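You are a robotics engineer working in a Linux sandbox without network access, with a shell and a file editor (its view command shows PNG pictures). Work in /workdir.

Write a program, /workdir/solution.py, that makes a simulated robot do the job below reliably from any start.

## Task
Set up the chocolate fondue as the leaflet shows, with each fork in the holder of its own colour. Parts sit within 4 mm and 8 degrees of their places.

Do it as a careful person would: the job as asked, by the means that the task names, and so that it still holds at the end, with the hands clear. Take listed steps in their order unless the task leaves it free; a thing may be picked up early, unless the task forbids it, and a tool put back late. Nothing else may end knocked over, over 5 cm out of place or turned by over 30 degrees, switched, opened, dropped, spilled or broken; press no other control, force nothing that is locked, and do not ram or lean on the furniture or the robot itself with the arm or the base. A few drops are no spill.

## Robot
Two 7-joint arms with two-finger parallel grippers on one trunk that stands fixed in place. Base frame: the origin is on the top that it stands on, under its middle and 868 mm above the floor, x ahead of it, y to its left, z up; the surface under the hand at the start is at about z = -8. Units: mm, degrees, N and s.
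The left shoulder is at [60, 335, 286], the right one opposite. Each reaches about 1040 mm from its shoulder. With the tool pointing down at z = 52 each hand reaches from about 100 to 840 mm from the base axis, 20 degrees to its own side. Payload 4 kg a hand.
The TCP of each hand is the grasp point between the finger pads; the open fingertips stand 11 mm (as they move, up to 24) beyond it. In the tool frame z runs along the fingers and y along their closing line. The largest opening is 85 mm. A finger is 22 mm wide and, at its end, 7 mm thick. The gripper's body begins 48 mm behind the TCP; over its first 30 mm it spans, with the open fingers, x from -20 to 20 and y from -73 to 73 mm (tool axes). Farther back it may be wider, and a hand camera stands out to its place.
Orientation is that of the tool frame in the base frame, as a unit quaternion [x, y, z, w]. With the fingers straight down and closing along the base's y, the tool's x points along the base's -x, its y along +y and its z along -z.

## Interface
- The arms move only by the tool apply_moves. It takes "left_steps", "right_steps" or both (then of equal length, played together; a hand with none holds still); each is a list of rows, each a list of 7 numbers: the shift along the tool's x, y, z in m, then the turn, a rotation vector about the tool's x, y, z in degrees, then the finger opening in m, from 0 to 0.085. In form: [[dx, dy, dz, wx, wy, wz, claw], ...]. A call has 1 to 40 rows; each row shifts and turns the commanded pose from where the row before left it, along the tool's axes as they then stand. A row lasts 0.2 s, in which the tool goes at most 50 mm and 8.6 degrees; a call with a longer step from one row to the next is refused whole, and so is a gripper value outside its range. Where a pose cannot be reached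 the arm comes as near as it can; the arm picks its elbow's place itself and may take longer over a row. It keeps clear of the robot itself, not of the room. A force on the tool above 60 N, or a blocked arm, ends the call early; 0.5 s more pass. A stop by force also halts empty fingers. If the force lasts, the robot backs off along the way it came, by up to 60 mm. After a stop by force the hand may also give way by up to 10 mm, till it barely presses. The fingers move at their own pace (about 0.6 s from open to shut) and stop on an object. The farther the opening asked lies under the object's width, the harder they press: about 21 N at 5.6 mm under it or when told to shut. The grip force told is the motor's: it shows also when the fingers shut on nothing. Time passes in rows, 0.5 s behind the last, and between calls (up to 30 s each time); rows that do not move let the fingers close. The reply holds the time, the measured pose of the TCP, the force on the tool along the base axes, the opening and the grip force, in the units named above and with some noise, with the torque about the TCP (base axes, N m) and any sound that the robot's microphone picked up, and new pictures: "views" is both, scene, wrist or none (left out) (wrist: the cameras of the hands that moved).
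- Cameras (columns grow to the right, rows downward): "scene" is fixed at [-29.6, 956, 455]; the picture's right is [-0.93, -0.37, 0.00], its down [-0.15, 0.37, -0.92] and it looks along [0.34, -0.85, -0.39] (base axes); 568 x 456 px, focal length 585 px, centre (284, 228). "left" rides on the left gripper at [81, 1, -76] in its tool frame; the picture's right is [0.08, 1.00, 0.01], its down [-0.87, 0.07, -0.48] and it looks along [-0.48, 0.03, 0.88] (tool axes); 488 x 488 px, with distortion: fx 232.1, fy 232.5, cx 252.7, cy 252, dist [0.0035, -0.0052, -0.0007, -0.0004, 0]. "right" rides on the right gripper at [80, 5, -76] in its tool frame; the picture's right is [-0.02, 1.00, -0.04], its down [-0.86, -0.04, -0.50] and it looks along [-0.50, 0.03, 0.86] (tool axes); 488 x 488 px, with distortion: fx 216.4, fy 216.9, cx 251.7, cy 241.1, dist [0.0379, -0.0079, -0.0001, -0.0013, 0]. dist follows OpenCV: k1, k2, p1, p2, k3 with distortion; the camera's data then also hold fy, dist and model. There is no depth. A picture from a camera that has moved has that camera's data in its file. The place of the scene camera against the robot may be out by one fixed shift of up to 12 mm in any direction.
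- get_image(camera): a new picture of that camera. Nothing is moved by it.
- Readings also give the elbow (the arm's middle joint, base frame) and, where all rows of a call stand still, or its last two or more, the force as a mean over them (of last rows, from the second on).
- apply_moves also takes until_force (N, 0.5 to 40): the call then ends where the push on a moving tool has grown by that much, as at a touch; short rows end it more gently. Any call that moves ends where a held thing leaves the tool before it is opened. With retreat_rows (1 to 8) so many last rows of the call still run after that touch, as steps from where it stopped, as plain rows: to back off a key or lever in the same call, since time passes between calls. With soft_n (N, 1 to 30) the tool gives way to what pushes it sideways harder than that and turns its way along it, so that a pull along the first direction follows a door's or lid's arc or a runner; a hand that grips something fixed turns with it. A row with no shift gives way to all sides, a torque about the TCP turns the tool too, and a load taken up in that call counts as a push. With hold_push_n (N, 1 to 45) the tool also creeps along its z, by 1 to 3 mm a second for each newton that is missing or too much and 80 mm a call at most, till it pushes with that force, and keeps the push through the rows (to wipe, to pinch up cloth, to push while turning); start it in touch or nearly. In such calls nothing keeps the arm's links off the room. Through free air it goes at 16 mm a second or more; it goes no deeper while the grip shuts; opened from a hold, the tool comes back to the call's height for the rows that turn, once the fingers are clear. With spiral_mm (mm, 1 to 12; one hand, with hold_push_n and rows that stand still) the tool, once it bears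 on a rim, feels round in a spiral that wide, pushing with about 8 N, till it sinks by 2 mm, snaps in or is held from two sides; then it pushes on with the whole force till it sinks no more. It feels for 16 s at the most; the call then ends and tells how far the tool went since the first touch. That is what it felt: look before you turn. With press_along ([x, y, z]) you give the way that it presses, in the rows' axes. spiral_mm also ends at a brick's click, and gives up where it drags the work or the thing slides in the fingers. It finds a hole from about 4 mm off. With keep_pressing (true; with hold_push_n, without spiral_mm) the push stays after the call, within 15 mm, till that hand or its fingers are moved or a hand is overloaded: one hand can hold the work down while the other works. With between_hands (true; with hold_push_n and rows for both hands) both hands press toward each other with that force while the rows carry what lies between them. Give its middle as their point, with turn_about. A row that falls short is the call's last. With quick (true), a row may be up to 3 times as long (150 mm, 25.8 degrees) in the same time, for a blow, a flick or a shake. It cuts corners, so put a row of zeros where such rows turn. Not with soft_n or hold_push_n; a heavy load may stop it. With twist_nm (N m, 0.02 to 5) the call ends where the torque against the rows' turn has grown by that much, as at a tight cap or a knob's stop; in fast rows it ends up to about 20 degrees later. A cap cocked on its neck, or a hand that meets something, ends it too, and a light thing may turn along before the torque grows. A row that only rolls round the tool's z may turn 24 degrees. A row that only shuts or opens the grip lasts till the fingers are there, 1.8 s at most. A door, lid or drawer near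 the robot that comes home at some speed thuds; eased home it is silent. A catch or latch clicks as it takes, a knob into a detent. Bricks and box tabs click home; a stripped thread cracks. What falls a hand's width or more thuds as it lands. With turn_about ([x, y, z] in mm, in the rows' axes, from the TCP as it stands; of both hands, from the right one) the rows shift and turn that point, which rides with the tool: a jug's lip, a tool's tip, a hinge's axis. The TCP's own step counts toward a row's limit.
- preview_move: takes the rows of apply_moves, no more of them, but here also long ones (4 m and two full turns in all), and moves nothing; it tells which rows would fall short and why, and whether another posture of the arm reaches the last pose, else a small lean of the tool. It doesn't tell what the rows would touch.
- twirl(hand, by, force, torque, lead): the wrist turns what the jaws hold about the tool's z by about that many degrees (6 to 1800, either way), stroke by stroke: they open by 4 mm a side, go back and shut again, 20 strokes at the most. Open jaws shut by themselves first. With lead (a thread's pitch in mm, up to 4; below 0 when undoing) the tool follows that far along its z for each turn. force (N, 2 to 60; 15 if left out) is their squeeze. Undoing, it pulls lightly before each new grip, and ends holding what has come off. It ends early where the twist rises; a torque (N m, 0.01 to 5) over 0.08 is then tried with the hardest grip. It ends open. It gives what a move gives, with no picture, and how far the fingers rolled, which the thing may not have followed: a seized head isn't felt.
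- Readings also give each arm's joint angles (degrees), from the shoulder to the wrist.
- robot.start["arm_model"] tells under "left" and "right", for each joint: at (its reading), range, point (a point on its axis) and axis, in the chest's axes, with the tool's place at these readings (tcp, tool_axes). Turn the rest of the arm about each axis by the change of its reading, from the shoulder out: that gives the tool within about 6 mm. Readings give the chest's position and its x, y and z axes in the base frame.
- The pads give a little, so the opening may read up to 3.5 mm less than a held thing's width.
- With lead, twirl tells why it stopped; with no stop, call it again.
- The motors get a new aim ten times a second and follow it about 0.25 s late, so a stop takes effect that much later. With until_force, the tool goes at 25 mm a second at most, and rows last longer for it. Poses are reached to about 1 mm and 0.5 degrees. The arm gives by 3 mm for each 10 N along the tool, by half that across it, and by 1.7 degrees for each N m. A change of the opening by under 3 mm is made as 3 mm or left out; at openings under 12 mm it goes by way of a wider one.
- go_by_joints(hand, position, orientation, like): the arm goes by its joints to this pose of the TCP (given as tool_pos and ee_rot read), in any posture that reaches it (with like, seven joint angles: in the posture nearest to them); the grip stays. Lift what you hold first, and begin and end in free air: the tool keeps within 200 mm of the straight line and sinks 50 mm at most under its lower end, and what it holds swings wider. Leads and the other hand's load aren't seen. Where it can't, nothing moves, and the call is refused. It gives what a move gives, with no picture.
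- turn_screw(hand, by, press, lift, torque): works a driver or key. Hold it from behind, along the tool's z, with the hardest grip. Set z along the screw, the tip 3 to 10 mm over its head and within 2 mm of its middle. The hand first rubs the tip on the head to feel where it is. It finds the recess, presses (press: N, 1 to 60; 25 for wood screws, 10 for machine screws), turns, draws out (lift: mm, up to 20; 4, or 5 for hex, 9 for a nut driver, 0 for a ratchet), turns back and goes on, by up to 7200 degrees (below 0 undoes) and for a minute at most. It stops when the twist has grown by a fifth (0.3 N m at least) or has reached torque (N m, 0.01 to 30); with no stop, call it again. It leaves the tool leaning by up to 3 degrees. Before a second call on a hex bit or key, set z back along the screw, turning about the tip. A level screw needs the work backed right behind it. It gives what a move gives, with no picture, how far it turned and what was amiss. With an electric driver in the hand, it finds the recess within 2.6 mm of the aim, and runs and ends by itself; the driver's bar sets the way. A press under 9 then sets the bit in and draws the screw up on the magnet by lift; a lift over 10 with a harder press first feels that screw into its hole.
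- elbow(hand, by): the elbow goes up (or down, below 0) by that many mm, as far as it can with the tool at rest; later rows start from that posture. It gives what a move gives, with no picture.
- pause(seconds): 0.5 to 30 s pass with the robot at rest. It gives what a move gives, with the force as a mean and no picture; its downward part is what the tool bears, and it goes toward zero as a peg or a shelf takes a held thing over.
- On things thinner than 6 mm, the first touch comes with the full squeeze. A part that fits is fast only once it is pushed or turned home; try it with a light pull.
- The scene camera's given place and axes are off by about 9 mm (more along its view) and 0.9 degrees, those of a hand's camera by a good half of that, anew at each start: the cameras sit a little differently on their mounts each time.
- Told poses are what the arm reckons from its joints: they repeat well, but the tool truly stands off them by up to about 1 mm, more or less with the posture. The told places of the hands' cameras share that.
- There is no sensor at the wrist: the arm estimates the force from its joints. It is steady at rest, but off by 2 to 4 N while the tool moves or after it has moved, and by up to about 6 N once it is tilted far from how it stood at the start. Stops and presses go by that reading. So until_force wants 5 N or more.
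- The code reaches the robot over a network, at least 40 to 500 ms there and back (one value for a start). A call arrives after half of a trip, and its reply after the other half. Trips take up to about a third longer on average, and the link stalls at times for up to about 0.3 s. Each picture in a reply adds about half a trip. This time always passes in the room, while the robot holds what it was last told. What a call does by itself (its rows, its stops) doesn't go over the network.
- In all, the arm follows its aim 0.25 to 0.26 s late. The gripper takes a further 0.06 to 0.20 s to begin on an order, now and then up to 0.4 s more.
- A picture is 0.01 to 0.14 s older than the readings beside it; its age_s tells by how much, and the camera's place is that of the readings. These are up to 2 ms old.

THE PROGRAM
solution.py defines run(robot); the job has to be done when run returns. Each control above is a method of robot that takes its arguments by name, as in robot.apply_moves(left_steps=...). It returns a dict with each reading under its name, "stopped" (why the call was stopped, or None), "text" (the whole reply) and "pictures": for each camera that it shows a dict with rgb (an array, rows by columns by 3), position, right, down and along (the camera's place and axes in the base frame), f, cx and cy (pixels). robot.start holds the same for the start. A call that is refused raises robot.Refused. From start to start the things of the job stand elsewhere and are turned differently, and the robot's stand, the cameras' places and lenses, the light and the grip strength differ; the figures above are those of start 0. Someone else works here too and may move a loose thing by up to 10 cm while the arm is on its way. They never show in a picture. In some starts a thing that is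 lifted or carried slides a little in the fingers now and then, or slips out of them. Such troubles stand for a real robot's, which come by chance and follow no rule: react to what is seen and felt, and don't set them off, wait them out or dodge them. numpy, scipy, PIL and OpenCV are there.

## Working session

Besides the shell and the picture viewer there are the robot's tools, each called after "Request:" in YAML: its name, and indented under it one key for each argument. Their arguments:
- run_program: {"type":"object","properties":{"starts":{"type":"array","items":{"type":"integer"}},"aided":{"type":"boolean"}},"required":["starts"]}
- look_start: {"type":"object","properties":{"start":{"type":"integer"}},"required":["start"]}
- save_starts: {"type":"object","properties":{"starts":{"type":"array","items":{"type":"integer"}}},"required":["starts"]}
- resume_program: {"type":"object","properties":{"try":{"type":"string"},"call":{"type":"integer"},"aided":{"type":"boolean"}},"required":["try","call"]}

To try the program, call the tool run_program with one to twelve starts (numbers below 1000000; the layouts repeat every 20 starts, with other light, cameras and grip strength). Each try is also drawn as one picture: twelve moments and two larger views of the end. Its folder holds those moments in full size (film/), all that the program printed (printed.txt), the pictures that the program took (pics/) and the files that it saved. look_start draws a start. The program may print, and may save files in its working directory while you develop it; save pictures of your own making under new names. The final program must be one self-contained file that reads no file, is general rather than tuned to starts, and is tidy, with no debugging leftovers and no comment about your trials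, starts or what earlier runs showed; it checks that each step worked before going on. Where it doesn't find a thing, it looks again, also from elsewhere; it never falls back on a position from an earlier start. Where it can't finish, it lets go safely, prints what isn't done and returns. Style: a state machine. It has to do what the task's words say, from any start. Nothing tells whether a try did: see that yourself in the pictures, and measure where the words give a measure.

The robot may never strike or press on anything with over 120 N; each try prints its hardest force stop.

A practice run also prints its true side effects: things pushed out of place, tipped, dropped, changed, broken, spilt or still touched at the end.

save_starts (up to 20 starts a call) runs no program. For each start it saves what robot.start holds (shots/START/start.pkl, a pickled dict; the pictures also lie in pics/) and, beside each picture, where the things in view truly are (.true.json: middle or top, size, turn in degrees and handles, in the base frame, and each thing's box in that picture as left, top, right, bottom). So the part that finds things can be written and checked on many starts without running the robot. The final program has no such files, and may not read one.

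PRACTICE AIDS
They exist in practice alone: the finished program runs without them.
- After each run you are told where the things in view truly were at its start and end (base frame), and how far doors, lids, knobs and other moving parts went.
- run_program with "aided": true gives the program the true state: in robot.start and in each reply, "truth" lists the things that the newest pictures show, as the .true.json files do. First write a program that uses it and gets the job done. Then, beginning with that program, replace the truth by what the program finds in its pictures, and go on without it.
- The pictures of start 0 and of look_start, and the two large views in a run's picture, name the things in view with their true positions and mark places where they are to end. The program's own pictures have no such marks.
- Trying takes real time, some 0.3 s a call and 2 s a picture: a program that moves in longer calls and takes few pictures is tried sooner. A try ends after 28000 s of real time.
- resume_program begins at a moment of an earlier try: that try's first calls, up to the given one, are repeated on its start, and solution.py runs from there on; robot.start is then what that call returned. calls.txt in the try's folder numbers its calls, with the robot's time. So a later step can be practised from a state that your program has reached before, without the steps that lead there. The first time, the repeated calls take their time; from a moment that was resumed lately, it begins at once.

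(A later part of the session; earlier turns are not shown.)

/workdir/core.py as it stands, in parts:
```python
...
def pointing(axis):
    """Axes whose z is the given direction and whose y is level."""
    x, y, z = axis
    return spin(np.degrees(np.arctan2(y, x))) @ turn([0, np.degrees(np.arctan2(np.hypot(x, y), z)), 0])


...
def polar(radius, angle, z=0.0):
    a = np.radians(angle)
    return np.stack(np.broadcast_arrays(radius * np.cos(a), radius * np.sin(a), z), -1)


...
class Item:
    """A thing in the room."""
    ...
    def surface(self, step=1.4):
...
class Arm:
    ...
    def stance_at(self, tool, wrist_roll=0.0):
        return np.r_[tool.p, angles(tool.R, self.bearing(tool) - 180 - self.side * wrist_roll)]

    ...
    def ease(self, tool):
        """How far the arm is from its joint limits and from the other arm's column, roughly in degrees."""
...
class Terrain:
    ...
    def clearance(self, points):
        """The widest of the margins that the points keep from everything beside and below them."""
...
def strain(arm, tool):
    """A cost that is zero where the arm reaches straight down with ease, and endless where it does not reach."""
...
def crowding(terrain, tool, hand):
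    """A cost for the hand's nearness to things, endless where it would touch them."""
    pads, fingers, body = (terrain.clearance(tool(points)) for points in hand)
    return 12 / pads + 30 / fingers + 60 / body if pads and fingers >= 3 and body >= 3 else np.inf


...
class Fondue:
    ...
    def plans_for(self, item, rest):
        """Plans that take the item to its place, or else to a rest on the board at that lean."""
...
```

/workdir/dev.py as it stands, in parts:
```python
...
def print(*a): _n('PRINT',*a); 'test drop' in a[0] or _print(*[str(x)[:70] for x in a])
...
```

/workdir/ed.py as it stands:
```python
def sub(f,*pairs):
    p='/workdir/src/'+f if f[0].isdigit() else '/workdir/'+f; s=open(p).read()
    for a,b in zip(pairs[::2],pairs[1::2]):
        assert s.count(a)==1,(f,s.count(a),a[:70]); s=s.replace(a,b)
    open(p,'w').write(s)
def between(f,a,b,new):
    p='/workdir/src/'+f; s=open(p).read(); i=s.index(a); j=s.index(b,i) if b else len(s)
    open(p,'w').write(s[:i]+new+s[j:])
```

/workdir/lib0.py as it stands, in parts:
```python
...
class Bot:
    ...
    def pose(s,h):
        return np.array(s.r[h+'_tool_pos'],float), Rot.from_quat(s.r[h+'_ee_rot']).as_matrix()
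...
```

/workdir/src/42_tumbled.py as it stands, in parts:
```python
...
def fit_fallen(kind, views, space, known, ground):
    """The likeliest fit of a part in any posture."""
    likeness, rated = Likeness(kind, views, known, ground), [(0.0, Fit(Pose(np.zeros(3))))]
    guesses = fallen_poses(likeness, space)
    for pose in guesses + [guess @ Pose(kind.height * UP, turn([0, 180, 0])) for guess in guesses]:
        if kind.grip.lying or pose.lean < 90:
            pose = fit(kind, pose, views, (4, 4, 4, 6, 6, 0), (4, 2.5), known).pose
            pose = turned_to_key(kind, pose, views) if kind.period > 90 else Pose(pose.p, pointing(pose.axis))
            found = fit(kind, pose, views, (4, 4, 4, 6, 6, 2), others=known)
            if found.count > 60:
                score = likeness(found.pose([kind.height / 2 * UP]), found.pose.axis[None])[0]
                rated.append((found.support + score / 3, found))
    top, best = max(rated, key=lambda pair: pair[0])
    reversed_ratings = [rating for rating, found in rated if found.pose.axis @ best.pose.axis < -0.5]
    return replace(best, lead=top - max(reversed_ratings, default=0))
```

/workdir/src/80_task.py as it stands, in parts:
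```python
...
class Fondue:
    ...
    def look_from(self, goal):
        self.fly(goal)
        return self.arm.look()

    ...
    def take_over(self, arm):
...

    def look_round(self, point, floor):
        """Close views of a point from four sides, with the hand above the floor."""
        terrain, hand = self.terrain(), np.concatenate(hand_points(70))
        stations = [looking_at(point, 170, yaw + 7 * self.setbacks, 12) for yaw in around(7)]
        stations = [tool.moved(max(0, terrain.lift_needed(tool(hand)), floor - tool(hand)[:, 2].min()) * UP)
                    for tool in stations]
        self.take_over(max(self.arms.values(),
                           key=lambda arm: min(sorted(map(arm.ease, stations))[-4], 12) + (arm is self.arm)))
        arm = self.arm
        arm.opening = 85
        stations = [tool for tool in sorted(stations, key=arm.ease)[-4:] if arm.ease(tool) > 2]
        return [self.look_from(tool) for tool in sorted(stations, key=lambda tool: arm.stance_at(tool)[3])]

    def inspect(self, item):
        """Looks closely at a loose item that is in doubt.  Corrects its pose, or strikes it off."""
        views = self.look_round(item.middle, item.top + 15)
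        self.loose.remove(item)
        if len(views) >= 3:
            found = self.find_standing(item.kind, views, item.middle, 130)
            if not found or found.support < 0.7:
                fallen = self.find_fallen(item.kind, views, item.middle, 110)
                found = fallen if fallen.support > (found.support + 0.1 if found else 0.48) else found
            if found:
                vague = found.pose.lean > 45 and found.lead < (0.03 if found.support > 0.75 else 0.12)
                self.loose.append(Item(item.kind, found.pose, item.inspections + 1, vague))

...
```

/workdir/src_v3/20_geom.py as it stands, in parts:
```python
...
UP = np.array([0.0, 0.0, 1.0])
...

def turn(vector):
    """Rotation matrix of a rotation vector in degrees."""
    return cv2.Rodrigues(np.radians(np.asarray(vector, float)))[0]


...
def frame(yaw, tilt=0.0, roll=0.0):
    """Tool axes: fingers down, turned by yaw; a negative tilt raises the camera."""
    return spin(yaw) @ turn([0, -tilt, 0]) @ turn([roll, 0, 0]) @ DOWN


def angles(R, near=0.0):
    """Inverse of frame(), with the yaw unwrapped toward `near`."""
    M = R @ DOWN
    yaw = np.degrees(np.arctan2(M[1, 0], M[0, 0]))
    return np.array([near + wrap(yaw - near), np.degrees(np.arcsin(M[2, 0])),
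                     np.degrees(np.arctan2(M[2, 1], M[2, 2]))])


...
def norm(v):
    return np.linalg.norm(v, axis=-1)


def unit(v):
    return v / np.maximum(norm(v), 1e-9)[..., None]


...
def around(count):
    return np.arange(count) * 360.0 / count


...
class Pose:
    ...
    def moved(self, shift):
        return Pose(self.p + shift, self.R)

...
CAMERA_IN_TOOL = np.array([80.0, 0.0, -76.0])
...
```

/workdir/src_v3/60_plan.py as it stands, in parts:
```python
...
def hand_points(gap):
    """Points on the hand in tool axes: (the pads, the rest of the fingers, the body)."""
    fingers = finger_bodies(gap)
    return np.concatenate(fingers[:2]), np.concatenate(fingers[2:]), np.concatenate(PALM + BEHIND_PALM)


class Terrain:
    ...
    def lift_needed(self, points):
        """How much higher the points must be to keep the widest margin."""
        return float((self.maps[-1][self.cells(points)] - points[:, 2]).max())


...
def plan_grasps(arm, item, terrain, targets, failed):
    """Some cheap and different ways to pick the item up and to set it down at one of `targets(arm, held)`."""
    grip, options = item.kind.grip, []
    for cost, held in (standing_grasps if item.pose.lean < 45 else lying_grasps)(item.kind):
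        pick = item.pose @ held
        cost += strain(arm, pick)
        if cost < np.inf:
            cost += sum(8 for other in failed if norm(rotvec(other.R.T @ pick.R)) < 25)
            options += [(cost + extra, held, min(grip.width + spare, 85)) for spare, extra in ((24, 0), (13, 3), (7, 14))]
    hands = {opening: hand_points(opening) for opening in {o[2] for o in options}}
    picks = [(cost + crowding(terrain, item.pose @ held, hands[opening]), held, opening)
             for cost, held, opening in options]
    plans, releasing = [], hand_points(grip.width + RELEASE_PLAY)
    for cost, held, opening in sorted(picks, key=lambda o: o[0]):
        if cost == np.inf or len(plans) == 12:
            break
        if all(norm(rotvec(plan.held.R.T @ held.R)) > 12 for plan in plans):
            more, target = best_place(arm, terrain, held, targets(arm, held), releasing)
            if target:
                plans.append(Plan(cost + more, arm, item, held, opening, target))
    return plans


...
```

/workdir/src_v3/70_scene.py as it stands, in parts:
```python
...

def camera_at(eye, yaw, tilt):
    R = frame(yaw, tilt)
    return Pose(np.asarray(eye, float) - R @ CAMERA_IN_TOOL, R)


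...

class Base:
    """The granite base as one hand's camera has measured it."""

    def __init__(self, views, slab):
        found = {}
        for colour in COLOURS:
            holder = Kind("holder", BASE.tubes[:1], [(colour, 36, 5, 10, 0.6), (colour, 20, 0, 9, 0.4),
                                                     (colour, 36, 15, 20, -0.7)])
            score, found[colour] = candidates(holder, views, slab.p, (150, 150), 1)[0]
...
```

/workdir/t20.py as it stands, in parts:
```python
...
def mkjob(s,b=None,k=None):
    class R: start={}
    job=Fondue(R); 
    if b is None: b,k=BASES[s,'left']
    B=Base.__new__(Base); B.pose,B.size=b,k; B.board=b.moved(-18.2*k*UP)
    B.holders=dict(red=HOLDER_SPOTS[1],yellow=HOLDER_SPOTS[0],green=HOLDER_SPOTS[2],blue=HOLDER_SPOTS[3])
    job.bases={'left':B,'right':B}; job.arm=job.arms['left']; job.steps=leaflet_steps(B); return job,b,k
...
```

```bash
cd /workdir && sed -n 271,540p src/80_task.py; cat dev.py; cat exp4.py
```

```text
        first = (-95 if arm.side > 0 else 5) - 5 * (self.setbacks % 3)
        orbit = [(330, 0, -10), (200, 0, 25), (215, -45, -22), (150, -90, 0), (240, -135, -15), (200, -180, 25)]
        stations = [looking_at(self.slab.p, distance, first + yaw, tilt) for distance, yaw, tilt in orbit]
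        stations += [camera_at(self.slab.p + (x, y * arm.side, 270), yaw, -5)
                     for x, y, yaw in ((60, 170, -150 + 30 * arm.side), (0, -110, -125 - 15 * arm.side))]
        views = [self.look_from(station) for station in stations]
        views = views[3:] + views[:3]
        result = calibrate(views, self.slab)
        if result is None:
            raise Trouble("the views of the granite do not agree")
        arm.mounting, own, level = result
        slab = Pose(np.array([*self.slab.p[:2], level]), self.slab.R)
        arm.white = white_balance(views, slab)
        for view, extra in zip(views, own):
            view.adjust(arm.mounting + extra, arm.white)
        base = self.bases[arm.name] = Base(views, slab)
        self.slab, self.steps = base.pose, self.steps or leaflet_steps(base)
        return self.survey

    def survey(self):
        self.scan(self.arm.name, 0)
        if len(self.bases) < 2:
            self.take_over(self.arms["right"])
            return self.measure_base
        return self.choose

    def search(self):
        """Looks for the parts whose place is not known, first where the hand is."""
        offset = self.arm.tool.p[1] - self.base.pose.p[1]
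        for again, zone in product((0, 1), sorted(self.ZONES, key=lambda zone: abs(self.ZONES[zone] - offset))):
            views, centre = self.scan(zone, again)
            for kind in self.missing():
                found = self.find_fallen(kind, views, centre, 210)
                if found.support > 0.47 - 0.17 * again:
                    self.loose.append(Item(kind, found.pose))
                    self.inspect(self.loose[-1])
            if not self.missing():
                break
        if all(item.kind.name != self.step.kind.name for item in self.loose):
            print(f"{self.step.name}: not found")
            return self.finish
        return self.choose

    def choose(self):
        """Takes the next step of the leaflet, and plans which arm does it and how."""
        self.step = step = next((step for step in self.steps if not step.placed), None)
        if step is None:
            return self.audit
        items = [item for item in self.loose if item.kind.name == step.kind.name]
        for item in items:
            if self.in_place(step, item.pose):
                step.placed = item
                self.loose.remove(item)
                return self.choose
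        if not items:
            return self.search
        items = [item for item in items if self.in_seat(item)] or items
        for self.direct, rest in ((True, None), (False, 0), (False, 90)):
            plans = [plan for item in items for plan in self.plans_for(item, rest)]
            best = min(plans, key=lambda plan: plan.cost + 4 * (plan.arm is not self.arm), default=None)
            for self.plan in sorted(plans, key=lambda plan: (plan.arm is not best.arm, plan.cost)):
                self.take_over(self.plan.arm)
                if self.arm.can_follow(self.rehearsal()):
                    return self.approach
        self.inspect(items[0])
        raise Trouble("neither hand can get at it")

    def in_seat(self, item):
        return norm(item.pose.p - self.base.pose(self.step.spot)) < 7 and item.pose.lean < 10

    def plans_for(self, item, rest):
        """Plans that take the item to its place, or else to a rest on the board at that lean."""
        step, terrain = self.step, self.terrain(without=item)
        slender, vague = step.kind.height > step.kind.grip.width, item.vague and step.rests < 2
        if {None: vague, 0: vague or slender or item.pose.lean < 45, 90: item.pose.lean < 45}[rest]:
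            return []
        body = Item(step.kind, Pose(np.zeros(3))).surface(5)

        def targets(arm, held):
            base = self.bases[arm.name]
            if rest is None:
                return [base.pose @ Pose(step.spot, spin(yaw)) for yaw in np.arange(0, 360, step.kind.period or 15)]
            return [pose for pose in resting_places(base, step.kind, held, rest)
                    if norm(pose.p - item.pose.p) > 30 and terrain.clearance(pose(body) + 18 * UP) >= 15]

        return [plan for arm in self.arms.values() for plan in plan_grasps(arm, item, terrain, targets, step.failed)]

    def hover(self):
        """The stance over the planned grasp from which the part is looked at."""
        pick = self.plan.item.pose @ self.plan.held
        return self.arm.stance_at(pick.moved(self.terrain().lift_needed(pick(np.concatenate(hand_points(70)))) * UP))

    def rehearsal(self):
        """The stances of the whole planned step."""
        arm, plan, terrain = self.arm, self.plan, self.terrain(without=self.plan.item)
        pick, place = (arm.stance_at(pose @ plan.held) for pose in (plan.item.pose, plan.place))
        return (self.way(terrain, arm.stance, self.hover()) + [pick]
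                + self.way(terrain, pick, place, Item(self.step.kind, plan.held.inverse())))

    def approach(self):
        """Goes over the part, and checks that it and its neighbours are still where they were."""
        arm, item = self.arm, self.plan.item
        arm.opening = 70
        hover = self.hover()
        arm.travel(self.way(self.terrain(), arm.stance, hover)[:-1], still=2)
        views = [arm.look()]
        moved = [other for other in self.loose if norm(other.pose.p - item.pose.p) < 220
                 and not other.inspections and self.confirm(other, views) is False]
        if not moved:
            if arm.tool.p[2] > hover[2] + 10 and arm.feel_to(pose_of(hover), 10) > 3:
                self.step.failed.append(pose_of(hover))
                raise Trouble("something is in the way")
            views.append(arm.look())
            if self.confirm(item, views[1:]) or item.inspections > 1:
                item.pose = item.pose.lean < 45 and self.confirm(item, views) or item.pose
                return self.grasp
            arm.feel_to(views[0].tool, 10)
        for other in moved or [item]:
            print(f"The {other.kind.name} may have moved.")
            self.inspect(other)
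        return self.search if self.missing() else self.choose

    def grasp(self):
        arm, item = self.arm, self.plan.item
        pick = item.pose @ self.plan.held
        self.step.failed.append(pick)
        arm.set_fingers(self.plan.opening)
        if arm.feel_to(pick, 5) > 3:
            raise Trouble("the fingers met something on the way down")
        self.loose.remove(item)
        arm.set_fingers(0)
        if not self.holding():
            raise Trouble(f"the fingers shut to {arm.gap:.1f} mm")
        self.step.failed.pop()
        miss = arm.tool.inverse() @ pick
        self.in_hand = self.grasped = Pose(miss.p * (1, 0, 1), turn(rotvec(miss.R) * (0, 1, 0))) @ self.plan.held.inverse()
        self.check_hold(arm.look())
        return self.lift

    def lift(self):
        """Raises the part.  If it lay partly under something, it is then drawn out lengthwise."""
        arm, item = self.arm, self.plan.item
        self.second_go, self.target = False, self.plan.place
        if self.direct and self.in_seat(item) and item.kind.period < 90:
            return self.centre
        stopped = arm.move(arm.tool.moved(50 * UP), 8)
        self.check_hold(arm.look())
        if stopped:
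            raise Trouble(stopped)
        if item.pose.lean > 45:
            terrain, body = self.terrain(), item.surface(5) + 50 * UP
            back = unit((arm.tool.p - item.middle) * (1, 1, 0))
            way_out = next((d for d in range(0, 130, 10) if terrain.clearance(body + d * back) >= 3), 0)
            arm.feel_to(arm.tool.moved(way_out * back), 8)
        return self.carry if self.direct else self.rest

    def set_down(self, pose):
        """Puts the carried part down by touch."""
        arm = self.arm
        home = pose @ self.in_hand.inverse()
        self.bring(home.moved(75 * UP))
        arm.feel_to(home.moved(-9 * UP), 3)
        self.loose.append(Item(self.step.kind, pose))
        self.let_go(self.loose[-1])

    def let_go(self, item):
        arm = self.arm
        arm.set_fingers(item.kind.grip.width + RELEASE_PLAY)
        self.in_hand = None
        arm.feel_to(arm.tool.moved((item.top - arm.tool.p[2] + 90) * UP), 10)

    def rest(self):
        """Sets the part down on the board, to take it anew."""
        self.setbacks += 1
        self.step.rests += 1
        self.set_down(self.plan.item.pose if self.direct else self.plan.place)
        self.inspect(self.loose[-1])
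        return self.choose

    def carry(self):
        """Takes the part over its place, and looks once more at the base."""
        arm, base = self.arm, self.base
        goal = self.plan.place.moved((self.step.entry + 32) * UP) @ self.in_hand.inverse()
        self.bring(goal)
        view = arm.look()
        self.check_hold(view)
        self.target = (base.seen_in(view) or base.pose) @ base.pose.inverse() @ self.plan.place
        return self.seat

    def seat(self):
        """Lowers the part into its place by touch.  Where it lands on the rim, it tries again a little aside."""
        arm, step = self.arm, self.step
        for aside in (0 * UP, 0 * UP, *polar(1.6, around(5)), *polar(3.2, around(7))):
            final = self.target.moved(aside) @ self.in_hand.inverse()
            arm.feel_to(final.moved((step.entry + 5) * UP), 10)
            if arm.feel_to(final.moved(-9 * UP), 2) < 3:
                raise Trouble("it met no seat")
            short = arm.tool.p[2] - final.p[2]
            self.check_hold(arm.look(), short if short > 2.5 else 0)
            part = arm.tool @ self.in_hand
            if part.p[2] - self.target.p[2] < max(2.8, step.entry / 2) and part.lean < 4:
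                return self.centre if step.kind.tips_over else self.release
            arm.feel_to(arm.tool.moved(5 * UP), 5)
        raise Trouble("it did not go all the way in")

    def centre(self):
        """Shifts the part within its seat.  A fork is laid along its holder's wall, where it stays nearly upright."""
        arm = self.arm
        part = arm.tool @ self.in_hand
        goal = Pose(np.r_[self.target.p[:2], part.p[2] + 1], spin(part.yaw))
        if self.step.kind.tips_over:
            side = arm.tool.R[:, 1] * (-1) ** self.step.tries
            goal = goal.nudged(np.r_[2.0 * side, 1.2 * np.cross(UP, side)])
        arm.move(goal @ self.in_hand.inverse(), 3, until_force=2 * TOUCH)
        return self.release

    def release(self):
        step = self.step
        step.placed, step.tries = Item(step.kind, self.plan.place), step.tries + 1
        self.let_go(step.placed)
        return self.verify

    def verify(self):
        self.arm.set_fingers(70)
        if not self.measure(self.step, [self.base.anchor(self.arm.look())]):
            self.inspect(self.loose[-1])
        return self.choose

    def audit(self):
        """Measures the pot and the forks once more, now that the hands have been round them."""
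        self.audits += 1
        if self.audits > self.MOST_AUDITS:
            return self.finish
        views = [self.base.anchor(view) for view in self.look_round(self.base.pose(120 * UP), self.base.pose.p[2] + 200)]
        for step in self.steps[-5:]:
            if not self.measure(step, views):
                self.inspect(self.loose[-1])
        return self.finish if all(step.placed for step in self.steps) else self.choose

    def recover(self):
        """After trouble: goes on with the part if it is still held, else backs off and looks round."""
        if len(self.bases) < 2:
            return self.measure_base if self.bases else self.find_base
        arm = self.arm
        if self.in_hand and self.holding():
            arm.feel_to(arm.tool.moved(25 * UP), 8)
            self.second_go = not self.second_go
            return self.carry if self.direct and self.second_go else self.rest
        self.in_hand = None
        arm.set_fingers(max(arm.opening, arm.gap + 8))
        arm.feel_to(arm.tool.moved(60 * UP), 10)
        return self.search if self.step else self.choose

    def finish(self):
        """Sets down what is still held, and takes the hand away."""
        if self.in_hand and self.holding():
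            self.set_down(self.plan.item.pose)
        self.stand_by()
        self.park()
        return None


def run(robot):
    Fondue(robot).run()
# ======================= DEV TAIL =======================
import pickle as _pk, time as _tm, traceback as _tb
_LOG=[]; _TXT=[]; _ST={'state':'', 'step':'','quiet':0}
def _f(v,d=1): return '['+' '.join(f'{x:.{d}f}' for x in np.ravel(v))+']'
def _n(*a): _TXT.append(' '.join(str(x) for x in a))
def _ps(p): return f'{_f(p.p)} lean {p.lean:.1f} yaw {p.yaw:.1f}'
_NM=lambda st:{'burner cup':'cup','fuel tub':'fuel','pot':'chocolate pot'}.get(st,st.replace('fork','dip').rstrip(' 123'))
_print=print
def print(*a): _n('PRINT',*a); 'test drop' in a[0] or _print(*[str(x)[:70] for x in a])
_ask=Link.ask
def _logged(self,control,**a):
    r=_ask(self,control,**a); h=a.get('hand') or ('left' if 'left_steps' in a else 'right'); _ST['n']=_ST.get('n',0)+1
    if control=='preview_move':
        if 'fall short' in r['text']: _n('  preview',r['text'][:170])
        return r
    e={k:v for k,v in r.items() if k!='pictures'}; e['pictures']={}; e['n']=_ST['n']
    for c,p in (r.get('pictures') or {}).items():
        if c==h or c=='scene': e['pictures'][c]=dict(p)
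    job=_ST['job']; e['in_hand']=job.in_hand and (job.in_hand.p,job.in_hand.R)
    _LOG.append((_ST['step'],_ST['state'],h,e))
    if _ST['state'] not in('find_base','measure_base','survey','search') or r['stopped'] or 'out of reach' in r['text']:
        R=Rotation.from_quat(r[h+'_ee_rot']).as_matrix()
        _n(f"  #{_ST['n']} {h[0]} {control[:2]} {len(a.get(h+'_steps',[]))}",*[k[:5] for k in a if k not in(h+'_steps','views','hand','position','like','orientation')],'p',_f(r[h+'_tool_pos']),'a',_f(angles(R,-150)),'F',_f(r[h+'_contact_force']),'gap',r[h+'_finger_gap'],'j',_f(r[h+'_joint angles'],0),'STOP '+str(r['stopped'])[:90] if r['stopped'] else '', 'PIC' if e['pictures'] else '')
        known=('t:','left_','right_','chest','left joints','right joints','head pan')
        for l in r['text'].split('\n'):
            if l.strip() and not l.startswith(known) and l.strip()!=str(r['stopped']): _n('     TEXT',l[:200])
        nm=_NM(_ST['step'])
        if e['pictures']:
            for t in r.get('truth') or []:
                if nm and nm in t['name'] and 'centre' in t and (nm!='leg' or norm(np.array(t['centre'][:2])-r[h+'_tool_pos'][:2])<35): _n('     TRUE',t['name'],t['centre'],'z',t.get('foot_top_z'),'tilt',t.get('tilt'),'yaw',t.get('yaw'))
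    return r
Link.ask=_logged
def _wrap(name):
    f=getattr(Fondue,name)
    def g(self,*a,**k):
        _ST['state']=name; _ST['step']=getattr(getattr(self,'step',None),'name',''); _n('==',_ST['step'],name,f"t={self.link.reply['t']}")
        out=f(self,*a,**k)
        if name=='measure_base':
            b=self.bases.get(self.arm.name); b and _n('  base',_ps(b.pose),round(b.size,4),_f(self.arm.mounting,2))
        if name in('survey',):
            for i in self.loose: _n('  loose',i.kind.name,_ps(i.pose))
        if name=='choose' and out==self.approach: P=self.plan; _n('  plan' if self.direct else '  plan REST',self.step.name,P.arm.name,_f(angles((P.item.pose@P.held).R,-150),0),'held',_f(angles(P.held.R),0),'open',round(P.opening),'cost',round(P.cost,1),'place',_ps(P.place))
        if name in('seat',) and self.in_hand: _n('  part rel target',_ps(self.target.inverse()@self.arm.tool@self.in_hand))
        return out
    g.__name__=name; setattr(Fondue,name,g)
for _name in 'find_base measure_base survey search choose approach grasp lift carry seat centre rest release verify recover audit finish'.split():
    if hasattr(Fondue,_name): _wrap(_name)
_fit=fit
def fit(kind,pose,views,*a,**k):
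    r=_fit(kind,pose,views,*a,**k)
    if 0: _n(f'   fit {kind.name} v{len(views)} sup {r.support:.2f} n {r.count} ok {int(convincing(kind,r,views))} d',_f(r.pose.p-pose.p),'rot',_f(rotvec(r.pose.R@pose.R.T)),'->',_ps(r.pose))
    return r
_conf=Fondue.confirm
def _c(self,item,views,*a):
    r=_conf(self,item,views,*a); f=_fit(item.kind,r or item.pose,views,(1,1,.5,.3,.3,.5),others=[t for t in self.things() if t is not item])
    _n(f'   confirm {item.kind.name} v{len(views)} sup {f.support:.2f} n {f.count}',r and ('d '+_f(r.p-item.pose.p)+' -> '+_ps(r)+' mid '+_f(r(item.kind.height/2*UP)))); return r
Fondue.confirm=_c
_hold=Fondue.check_hold
def _h(self,view,*x):
    a,g=self.in_hand,self.grasped; _hold(self,view,*x); f=_fit(self.step.kind,view.tool@self.in_hand,[view],(.1,)*6,(1.2,))
    _n(f'   hold sup {f.support:.2f} n {f.count}','SLID' if g is not self.grasped else '','d',_f(self.in_hand.p-g.p),'rot',_f(rotvec(self.in_hand.R@g.R.T)),'->',_ps(view.tool@self.in_hand))
Fondue.check_hold=_h
_insp=Fondue.inspect
def _i(self,item):
    st=_ST['state']; _ST['state']='inspect'; _n('   INSPECT',item.kind.name,'mid',_f(item.middle),'lean',round(item.pose.lean)); n=len(self.loose); _insp(self,item); _ST['state']=st
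    _n('   INSPECTED',len(self.loose)==n and (_f(self.loose[-1].middle),round(float(self.loose[-1].pose.lean),1),'VAGUE'*int(self.loose[-1].vague),_f(self.loose[-1].pose.axis,2)))
Fondue.inspect=_i
_ff=Fondue.find_fallen
def _g(self,kind,*a):
    r=_ff(self,kind,*a); _n('   fallen',kind.name,f'{r.support:.2f} lead {r.lead:.3f} @{_f(r.pose(kind.height/2*UP),1)} lean {r.pose.lean:.1f} {_f(r.pose.axis,2)}'); return r
Fondue.find_fallen=_g
_fs=Fondue.find_standing
def _k(self,kind,*a):
    r=_fs(self,kind,*a); r and _n('   standing',kind.name,f'{r.support:.2f}',_ps(r.pose)); return r
Fondue.find_standing=_k
_seen=Base.seen_in
def _s(self,view,*a,**k):
    r=_seen(self,view,*a,**k); _n('   base seen',None if r is None else (_f(r.p-self.pose.p,2),round(float(r.yaw-self.pose.yaw),2))); return r
Base.seen_in=_s
def run(robot):
    job=_ST['job']=Fondue(robot); job.MOST_SETBACKS=_ST.get('most',10)
    try: job.run()
    except Exception: _n(_tb.format_exc()); _print(_tb.format_exc()[-600:])
    finally:
        open('log.txt','w').write('\n'.join(_TXT)+'\n')
        for *_,e in _LOG:
            for p in e['pictures'].values(): p['rgb']=cv2.imencode('.jpg',np.ascontiguousarray(np.uint8(p['rgb'])[...,::-1]),[cv2.IMWRITE_JPEG_QUALITY,98,cv2.IMWRITE_JPEG_SAMPLING_FACTOR,cv2.IMWRITE_JPEG_SAMPLING_FACTOR_444])[1]
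        _pk.dump(dict(log=_LOG,cal={h:(a.mounting,a.white) for h,a in job.arms.items()},bases={h:(b.pose.p,b.pose.R,b.size) for h,b in job.bases.items()}),open('log.pkl','wb'))
# drop some parts once on their way, then let the program recover
_carry0=Fondue.carry
def _carry(self):
    if self.step.name not in _ST['drops']: return _carry0(self)
    _ST['drops'].remove(self.step.name); arm=self.arm; rng=_ST['rng']
    goal = self.plan.place.moved((self.step.entry + 32) * UP) @ self.in_hand.inverse()
    poses=sweep([arm.stance]+self.way(self.terrain(), arm.stance, arm.stance_at(goal), Item(self.step.kind, self.in_hand)))[:40]
    k0=next(i for i,p in enumerate(poses) if norm((p.p-arm.tool.p)[:2])>2); k=max(k0-2,0)+int(rng.integers(0,4)); rows=arm.rows(poses[:k+3])
    for r in list(rows.values())[0][k:]: r[6]=min(arm.gap+14,85)/1000
    self.link.call('apply_moves',**rows,views='none'); _n('DROP',self.step.name,k,len(poses)); arm.set_fingers(0)
    raise Trouble('test drop')
Fondue.carry=_carry
_run=run
def run(robot):
    rng=_ST['rng']=np.random.default_rng(int(np.sum(robot.start['pictures']['scene']['rgb'][:50])))
    _ST['drops']=[f'leg {k}' for k in rng.permutation([1,2,3])[:2]]+[str(c)+' fork' for c in rng.permutation(COLOURS)[:2]]; _ST['most']=17; _run(robot)
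```

```bash
cd /workdir && cat ed.py t20.py t21.py t26.py lv.sh lf.sh rep.py mv.py
```

```text
def sub(f,*pairs):
    p='/workdir/src/'+f if f[0].isdigit() else '/workdir/'+f; s=open(p).read()
    for a,b in zip(pairs[::2],pairs[1::2]):
        assert s.count(a)==1,(f,s.count(a),a[:70]); s=s.replace(a,b)
    open(p,'w').write(s)
def between(f,a,b,new):
    p='/workdir/src/'+f; s=open(p).read(); i=s.index(a); j=s.index(b,i) if b else len(s)
    open(p,'w').write(s[:i]+new+s[j:])
from off import *
import time,sys
def mkjob(s,b=None,k=None):
    class R: start={}
    job=Fondue(R); 
    if b is None: b,k=BASES[s,'left']
    B=Base.__new__(Base); B.pose,B.size=b,k; B.board=b.moved(-18.2*k*UP)
    B.holders=dict(red=HOLDER_SPOTS[1],yellow=HOLDER_SPOTS[0],green=HOLDER_SPOTS[2],blue=HOLDER_SPOTS[3])
    job.bases={'left':B,'right':B}; job.arm=job.arms['left']; job.steps=leaflet_steps(B); return job,b,k
if __name__=='__main__':
  job,b,k=mkjob(0)
  for i in map(int,sys.argv[1:]):
    st=job.steps[i]
    for j,x in enumerate(job.steps): x.placed=Item(x.kind,b@Pose(x.spot)) if j<i else None
    ter=job.terrain(); K=st.kind; T=[b@Pose(st.spot,spin(y)) for y in range(0,360,15)]
    for spot in ((-290,20),(280,70)) if i<8 else ((280,70),(250,-85)):
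        o=[]; t0=time.time()
        for hd in range(0,360,30):
            R=spin(hd)@turn([0,90,0]); c=b(np.r_[spot,-18.2*k+K.grip.width/2+(12 if spot[0]<0 else 0)]); it=Item(K,Pose(c-R[:,2]*K.height/2,R))
            P=min((p for a in job.arms.values() for p in plan_grasps(a,it,ter,lambda h:T,[])),key=lambda p:p.cost,default=None)
            o.append(f"{P.arm.name[0]}{P.cost:.0f}({angles((it.pose@P.held).R)[1]:.0f})" if P else '--')
        print(st.name,spot,' '.join(o),round((time.time()-t0)/12,1),flush=True)
from t20 import *
from drop import *
for r in map(int,sys.argv[1:]):
    V,b,s,T=scene(r); job,b,k=mkjob(0,b,s); known=pickle.load(open(f'known{r}.pkl','rb'))[1:]; o=[]
    for it in known:
        if it.pose.lean<12 or (it.kind.period>90 and it.pose.lean>90) or min(norm(it.middle-t['centre']) for t in T)>(25 if it.kind.period>90 else 5): continue
        i=[st.kind.name for st in job.steps].index(it.kind.name); job.step=job.steps[i]; it.kind=job.step.kind; job.loose=[it]
        if it.pose.lean>45: it.pose=Pose(it.pose.p,pointing(it.pose.axis))
        for j,x in enumerate(job.steps): x.placed=Item(x.kind,b@Pose(x.spot)) if j<i else None
        for rest in (None,0,90):
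            P=min(job.plans_for(it,rest),key=lambda p:p.cost,default=None)
            if P: break
        o.append(f"{it.kind.name[:5]}{it.pose.lean:.0f}:"+(f"{'' if rest is None else f'R{rest}/{P.place.lean:.0f}'}{P.arm.name[0]}{P.cost:.0f}" if P else f'NONE{it.middle.round()}'))
    print(r,' '.join(o),flush=True)
"""plan feasibility on the 20 layouts"""
from t20 import *
F=pickle.load(open('fits.pkl','rb')); FX=pickle.load(open('fx.pkl','rb'))
names=[(CUP,'cup'),(TUB,'fuel'),(FLAME,'flame'),(LEG,'leg'),(RING,'pot ring'),(POT,'chocolate pot')]+[(FORKS[c],c+' dip') for c in COLOURS]
Arm.stance=property(lambda a:a.stance_at(Pose(np.array([340,130+230*a.side,370.]),frame(-165 if a.side>0 else -140))))
Arm.rows=lambda *a:{}
for s in map(int,sys.argv[1:]):
    job,b,k=mkjob(s); job.glass=[FX[s][0]]; job.loose=[Item(K.scaled(k),f.pose) for K,n in names for f in F[s,n]]; o=[]
    job.link.ask=lambda *a,**k:{'text':''}; job.take_over=lambda arm:setattr(job,'arm',arm)
    for st in job.steps:
        job.choose(); P=job.plan; e=min(map(P.arm.ease,sweep(job.rehearsal())))
        o.append(f"{P.arm.name[0]}{P.cost:.0f}/{angles((P.item.pose@P.held).R)[1]:.0f}"+(f'(e{e:.0f})' if e<5 else '')); job.loose.remove(P.item); st.placed=Item(st.kind,P.place)
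    print(s,' '.join(o).replace('/-0','').replace('/0',''),flush=True)
#!/bin/bash
# lv.sh RUN PATTERN N
grep -A$3 -m1 "$2" /workdir/runs/$1/log.txt | sed 's/ j \[[^]]*\]//; s/STOP stopped in row/STOP/; s/ (\(left\|right\) hand): the force on the tool.*//' | cut -c1-165
#!/bin/bash
# lf.sh RUN FROM TO : condensed log between two patterns
awk "/$2/{on=1} on{print} on&&/$3/{exit}" /workdir/runs/$1/log.txt | sed 's/ j \[[^]]*\]//; s/STOP stopped in row.*/STOP/; s/np.float64//' | grep -v "^  #.*gap [0-9.]* *\(PIC\)\?$\|^==.*\(choose\|recover\|release\|grasp\|lift\)\|^  loose\|base seen (" | cut -c1-170
"""rep.py RUN..: slides, slips, final offsets"""
from off import *
import sys,glob
NM=lambda st:{'burner cup':'cup','fuel tub':'fuel','pot':'chocolate pot'}.get(st,st.replace('fork','dip').rstrip(' 123'))
for d in sorted(sum((glob.glob(f'runs/{a}*') for a in sys.argv[1:]),[])):
    D=pickle.load(open(d+'/log.pkl','rb')); p,R,s=D['bases']['left']; b=Pose(p,R); ref=None; o=[]; last={}; lastc=None
    for step,state,h,e in D['log']:
        tool=Pose(np.array(e[h+'_tool_pos']),Rotation.from_quat(e[h+'_ee_rot']).as_matrix())
        if e['stopped'] and 'left the tool' in e['stopped']: o.append(f"SLIP {step}/{state}#{e['n']} z{tool.p[2]:.0f}"); ref=None
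        if not e['pictures']: continue
        for t in e.get('truth') or []: last[t['name']]=t
        T=[t for t in e.get('truth') or [] if step and NM(step) in t['name'] and 'centre' in t]
        if not T: continue
        t=min(T,key=lambda t:norm(tool.p-t['centre'])); c=tool.inverse()(t['centre'])
        if state=='grasp': ref=c
        elif state in('lift','carry','seat') and ref is not None and norm(c-ref)>2.5: o.append(f"slide {step}/{state}#{e['n']} {(c-ref).round().astype(int)} tilt{t['tilt']}"); ref=c
    f=[]
    for c in COLOURS:
        t=last.get(c+' dipping fork')
        if t:
            l=b.inverse()(np.array(t['centre'])); f.append(f"{norm(np.abs(l[:2])-np.abs(HOLDER_SPOTS[0,:2])*s):.1f}/{t['tilt']}")
    print(d[5:],'forks',' '.join(f),'|','; '.join(o))
"""mv.py RUN..: things that moved while not in the hand"""
from off import *
import sys,glob
NM=lambda st:{'burner cup':'cup','fuel tub':'fuel','pot':'chocolate pot'}.get(st,st.replace('fork','dip').rstrip(' 123'))
for d in sorted(sum((glob.glob(f'runs/{a}*') for a in sys.argv[1:]),[])):
    if not os.path.exists(d+'/log.pkl'): continue
    D=pickle.load(open(d+'/log.pkl','rb')); last={}; legs=[]; handled=set()
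    for step,state,h,e in D['log']:
        if state in('lift','carry','seat','rest','centre','release'):
            for k in list(last):
                if NM(step) in k: del last[k]
            if 'leg' in step: handled.add('leg')
        if not e['pictures']: continue
        for t in e.get('truth') or []:
            if 'centre' not in t: continue
            nm,c=t['name'],np.array(t['centre'])
            if nm=='iron leg':
                if not handled and not any(norm(c-x)<4 for x in legs):
                    legs.append(c)
                    if len(legs)>3: print(d[5:],'LEG',c,e['n'],step,state)
                continue
            if not any(k in nm for k in('cup','fuel','flame','pot','dip','granite','fondue board','leaflet')) or 'cheese' in nm: continue
            if nm in last and norm(c-last[nm][0])>4: print(d[5:],nm[:12],last[nm][0],'->',c,'tilt',t.get('tilt'),f"#{last[nm][1]}-{e['n']} t={e['t']:.0f}",step,state,'tool',np.round(e[h+'_tool_pos']))
            last[nm]=c,e['n']
```

```bash
cd /workdir && rm -rf src_v4 && cp -r src src_v4 && python3 - <<'E'
from ed import *
between('70_scene.py','def camera_at','class Base','''SIGHT_LINE = turn([0, -15, 0]) @ UP     # in tool axes: where the camera looks just past the fingers


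def camera_at(eye, yaw, tilt):
    R = frame(yaw, tilt)
    return Pose(np.asarray(eye, float) - R @ CAMERA_IN_TOOL, R)


def looking_at(point, distance, yaw, tilt):
    return camera_at(point - distance * frame(yaw, tilt) @ SIGHT_LINE, yaw, tilt)


def close_views(point, heading):
    """Tool poses that show a point from one side, each with the angle by which it is off the line of sight."""
    ray = frame(heading, 12) @ SIGHT_LINE
    for yaw, tilt in product(heading + around(12), (12, 0, -15, -30, -45)):
        off = np.degrees(norm(ray - frame(yaw, tilt) @ SIGHT_LINE))
        if off < 24:
            yield off, camera_at(point - 170 * ray, yaw, tilt)


''')
between('80_task.py','    def look_round','    def inspect','''    def look_round(self, point, floor):
        """Close views of a point from the four easiest sides, with the hand above the floor."""
        terrain, hand = self.terrain(), np.concatenate(hand_points(70))
        stations = {arm: [] for arm in self.arms.values()}
        for heading in around(7) + 7 * self.setbacks:
            options = [(off, tool.moved(max(0, terrain.lift_needed(tool(hand)), floor - tool(hand)[:, 2].min()) * UP))
                       for off, tool in close_views(point, heading)]
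            for arm, best in stations.items():
                best.append(max(((arm.ease(tool) - 0.5 * off, tool) for off, tool in options), key=first))
        stations = {arm: sorted(best, key=first)[-4:] for arm, best in stations.items()}
        self.take_over(max(stations, key=lambda arm: min(stations[arm][0][0], 12) + (arm is self.arm)))
        arm = self.arm
        arm.opening = 85
        tools = [tool for _, tool in stations[arm] if arm.ease(tool) > 2]
        return [self.look_from(tool) for tool in sorted(tools, key=lambda tool: arm.stance_at(tool)[3])]

''')
sub('80_task.py','found.lead < (0.03 if found.support > 0.75 else 0.12)','found.lead < (0.03 if found.support > 0.66 else 0.1)',
 '        first = (-95 if arm.side > 0 else 5) - 5 * (self.setbacks % 3)','        heading = (-95 if arm.side > 0 else 5) - 5 * (self.setbacks % 3)',
 'first + yaw, tilt','heading + yaw, tilt')
sub('20_geom.py','def turn(vector):','def first(pair):\n    return pair[0]\n\n\ndef turn(vector):')
sub('42_tumbled.py','key=lambda pair: pair[0]','key=first')
sub('60_plan.py','key=lambda o: o[0]','key=first')
E
./build.sh dev.py
cat > t28.py <<'E'
"""look_round stations over the table"""
from t20 import *
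job,b,k=mkjob(2); job.take_over=lambda arm:setattr(job,'arm',arm); job.look_from=lambda t:t
for x in (120,170,220,300,420):
    o=[]
    for y in range(-500,501,100):
        job.arm=job.arms['left' if y>0 else 'right']; p=np.array([x,y,15.]); T=job.look_round(p,40)
        E=np.array([t(CAMERA_IN_TOOL) for t in T]); 
        if len(T)<2: o.append('--'); continue
        u=unit(E-p); o.append(f"{job.arm.name[0]}{len(T)}:{np.degrees(np.arccos((u@u.T).min())):.0f}/{norm(E-p).max():.0f}/{min(angles(t.R)[1] for t in T):.0f}")
    print(x,' '.join(o))
E
python3 t28.py
```

```text
120 r3:53/170/0 -- -- l4:53/170/-30 l4:53/170/12 r4:53/170/12 r4:53/170/12 r4:50/208/-30 -- -- l3:53/170/0
170 r4:53/170/0 -- l4:53/192/-30 l4:53/170/0 r4:53/170/12 r4:53/170/12 l4:53/170/12 r4:53/170/0 r4:47/208/-30 -- l4:53/170/0
220 r4:53/170/12 r4:53/170/0 l4:53/195/-45 l4:53/170/12 r4:53/170/12 r4:53/170/12 l4:53/170/12 r4:53/170/12 r4:51/212/-45 l4:53/170/0 l4:53/170/12
300 r4:53/170/12 r4:53/170/12 r4:53/170/12 r4:53/170/12 r4:53/170/12 r4:53/170/12 l4:53/170/12 l4:53/170/12 l4:53/170/12 l4:53/170/12 l4:53/170/12
420 r4:53/170/12 r4:53/170/12 r4:53/170/12 r4:53/170/12 r4:53/170/12 r4:53/170/12 l4:51/180/12 l4:37/241/12 l4:35/254/12 l4:33/267/12 l4:41/276/12
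```

```bash
cd /workdir && cat > t29.py <<'E'
"""lying rest poses: true follow-up cost vs proxy"""
from t20 import *
s=int(sys.argv[1]); i=int(sys.argv[2])
job,b,k=mkjob(s); st=job.step=job.steps[i]
for j,x in enumerate(job.steps): x.placed=Item(x.kind,b@Pose(x.spot)) if j<i else None
K=st.kind; ter=job.terrain()
for x in (-390,-300,-240,240,300,360):
    o=[]
    for y in (-70,-10,50,110):
        for yaw in (0,180):
            R=pointing(polar(1,b.yaw+yaw)); c=b(np.array([x,y,-18.2])*k)+K.grip.width/2*UP; pose=Pose(c-K.height/2*R[:,2],R); it=Item(K,pose); job.loose=[it]
            if ter.clearance(it.surface(5)+18*UP)<15: o.append('   x   '); continue
            P=min(job.plans_for(it,None),key=lambda p:p.cost,default=None)
            tool=Pose(pose(K.grip.lying[0]*UP)+25*UP,frame(b.yaw+yaw-180,30))
            pr=min(strain(a,tool) for a in job.arms.values())+crowding(ter,tool,hand_points(40))
            o.append(f"{P.cost if P else np.inf:3.0f}/{pr:3.0f}")
    print(x,' '.join(o),flush=True)
E
(python3 t29.py 8 4 > o1.txt & python3 t29.py 3 9 > o2.txt; wait); cat o1.txt o2.txt
```

```text
-390  55/inf inf/inf  49/ 16 inf/inf    x       x     45/ 14  83/inf
-300  62/ 14 inf/inf    x       x       x       x       x       x   
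-240 inf/inf inf/inf    x       x       x       x       x       x   
240  75/inf inf/inf    x       x     45/ 15  61/inf  45/ 14  47/ 14
300  72/inf inf/inf    x       x     45/ 14  48/ 17  44/ 13  45/ 14
360  71/inf inf/inf    x       x     45/ 15  42/ 15  44/ 13  45/ 14
-390 inf/inf inf/inf    x       x       x       x       x       x   
-300 inf/ 28  59/inf    x       x       x       x       x       x   
-240 inf/inf inf/inf    x       x       x       x       x       x   
240 inf/inf inf/inf    x       x     45/ 17 inf/inf  41/ 14  43/ 15
300 inf/inf inf/inf    x       x     43/ 14  63/inf  40/ 13  43/ 14
360  48/inf  75/inf    x       x     41/ 14  41/ 14  40/ 13  41/ 14
```

```bash
cd /workdir && sed -i 's/for y in (-70,-10,50,110)/for y in (80,115)/; s/for x in (-390,-300,-240,240,300,360)/for x in (-390,-300,240,300,360)/' t29.py && (for a in "8 4" "5 9" "13 4"; do python3 t29.py $a | tr '\n' '|'; echo; done > o1.txt & for a in "3 9" "0 4" "17 9"; do python3 t29.py $a| tr '\n' '|'; echo; done > o2.txt; wait); cat o1.txt o2.txt | tr -s ' '
```

```text
-390 x x 47/ 14 84/inf|-300 x x x x |240 44/ 13 48/ 17 45/ 14 47/ 14|300 44/ 13 46/ 13 44/ 13 46/ 14|360 44/ 13 44/ 13 44/ 13 45/ 14|
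-390 x x x x |-300 x x x x |240 42/ 14 58/inf 42/ 14 43/ 15|300 41/ 13 45/ 17 41/ 13 43/ 15|360 41/ 13 41/ 13 41/ 13 42/ 14|
-390 x x 45/ 14 77/inf|-300 x x x x |240 46/ 15 48/ 17 43/ 14 44/ 14|300 44/ 13 44/ 13 44/ 13 44/ 14|360 44/ 13 44/ 13 44/ 13 44/ 14|
-390 x x x x |-300 x x x x |240 42/ 14 58/inf 41/ 14 43/ 15|300 40/ 13 44/ 17 40/ 13 44/ 14|360 40/ 13 40/ 13 40/ 13 41/ 14|
-390 x x 47/ 14 59/inf|-300 x x x x |240 47/ 16 48/ 17 46/ 14 47/ 14|300 44/ 13 44/ 13 44/ 13 45/ 14|360 44/ 13 44/ 13 44/ 13 45/ 14|
-390 x x x x |-300 x x x x |240 46/ 20 49/inf 43/ 16 42/ 15|300 41/ 14 43/ 14 40/ 13 42/ 15|360 40/ 13 40/ 13 40/ 13 41/ 14|
```

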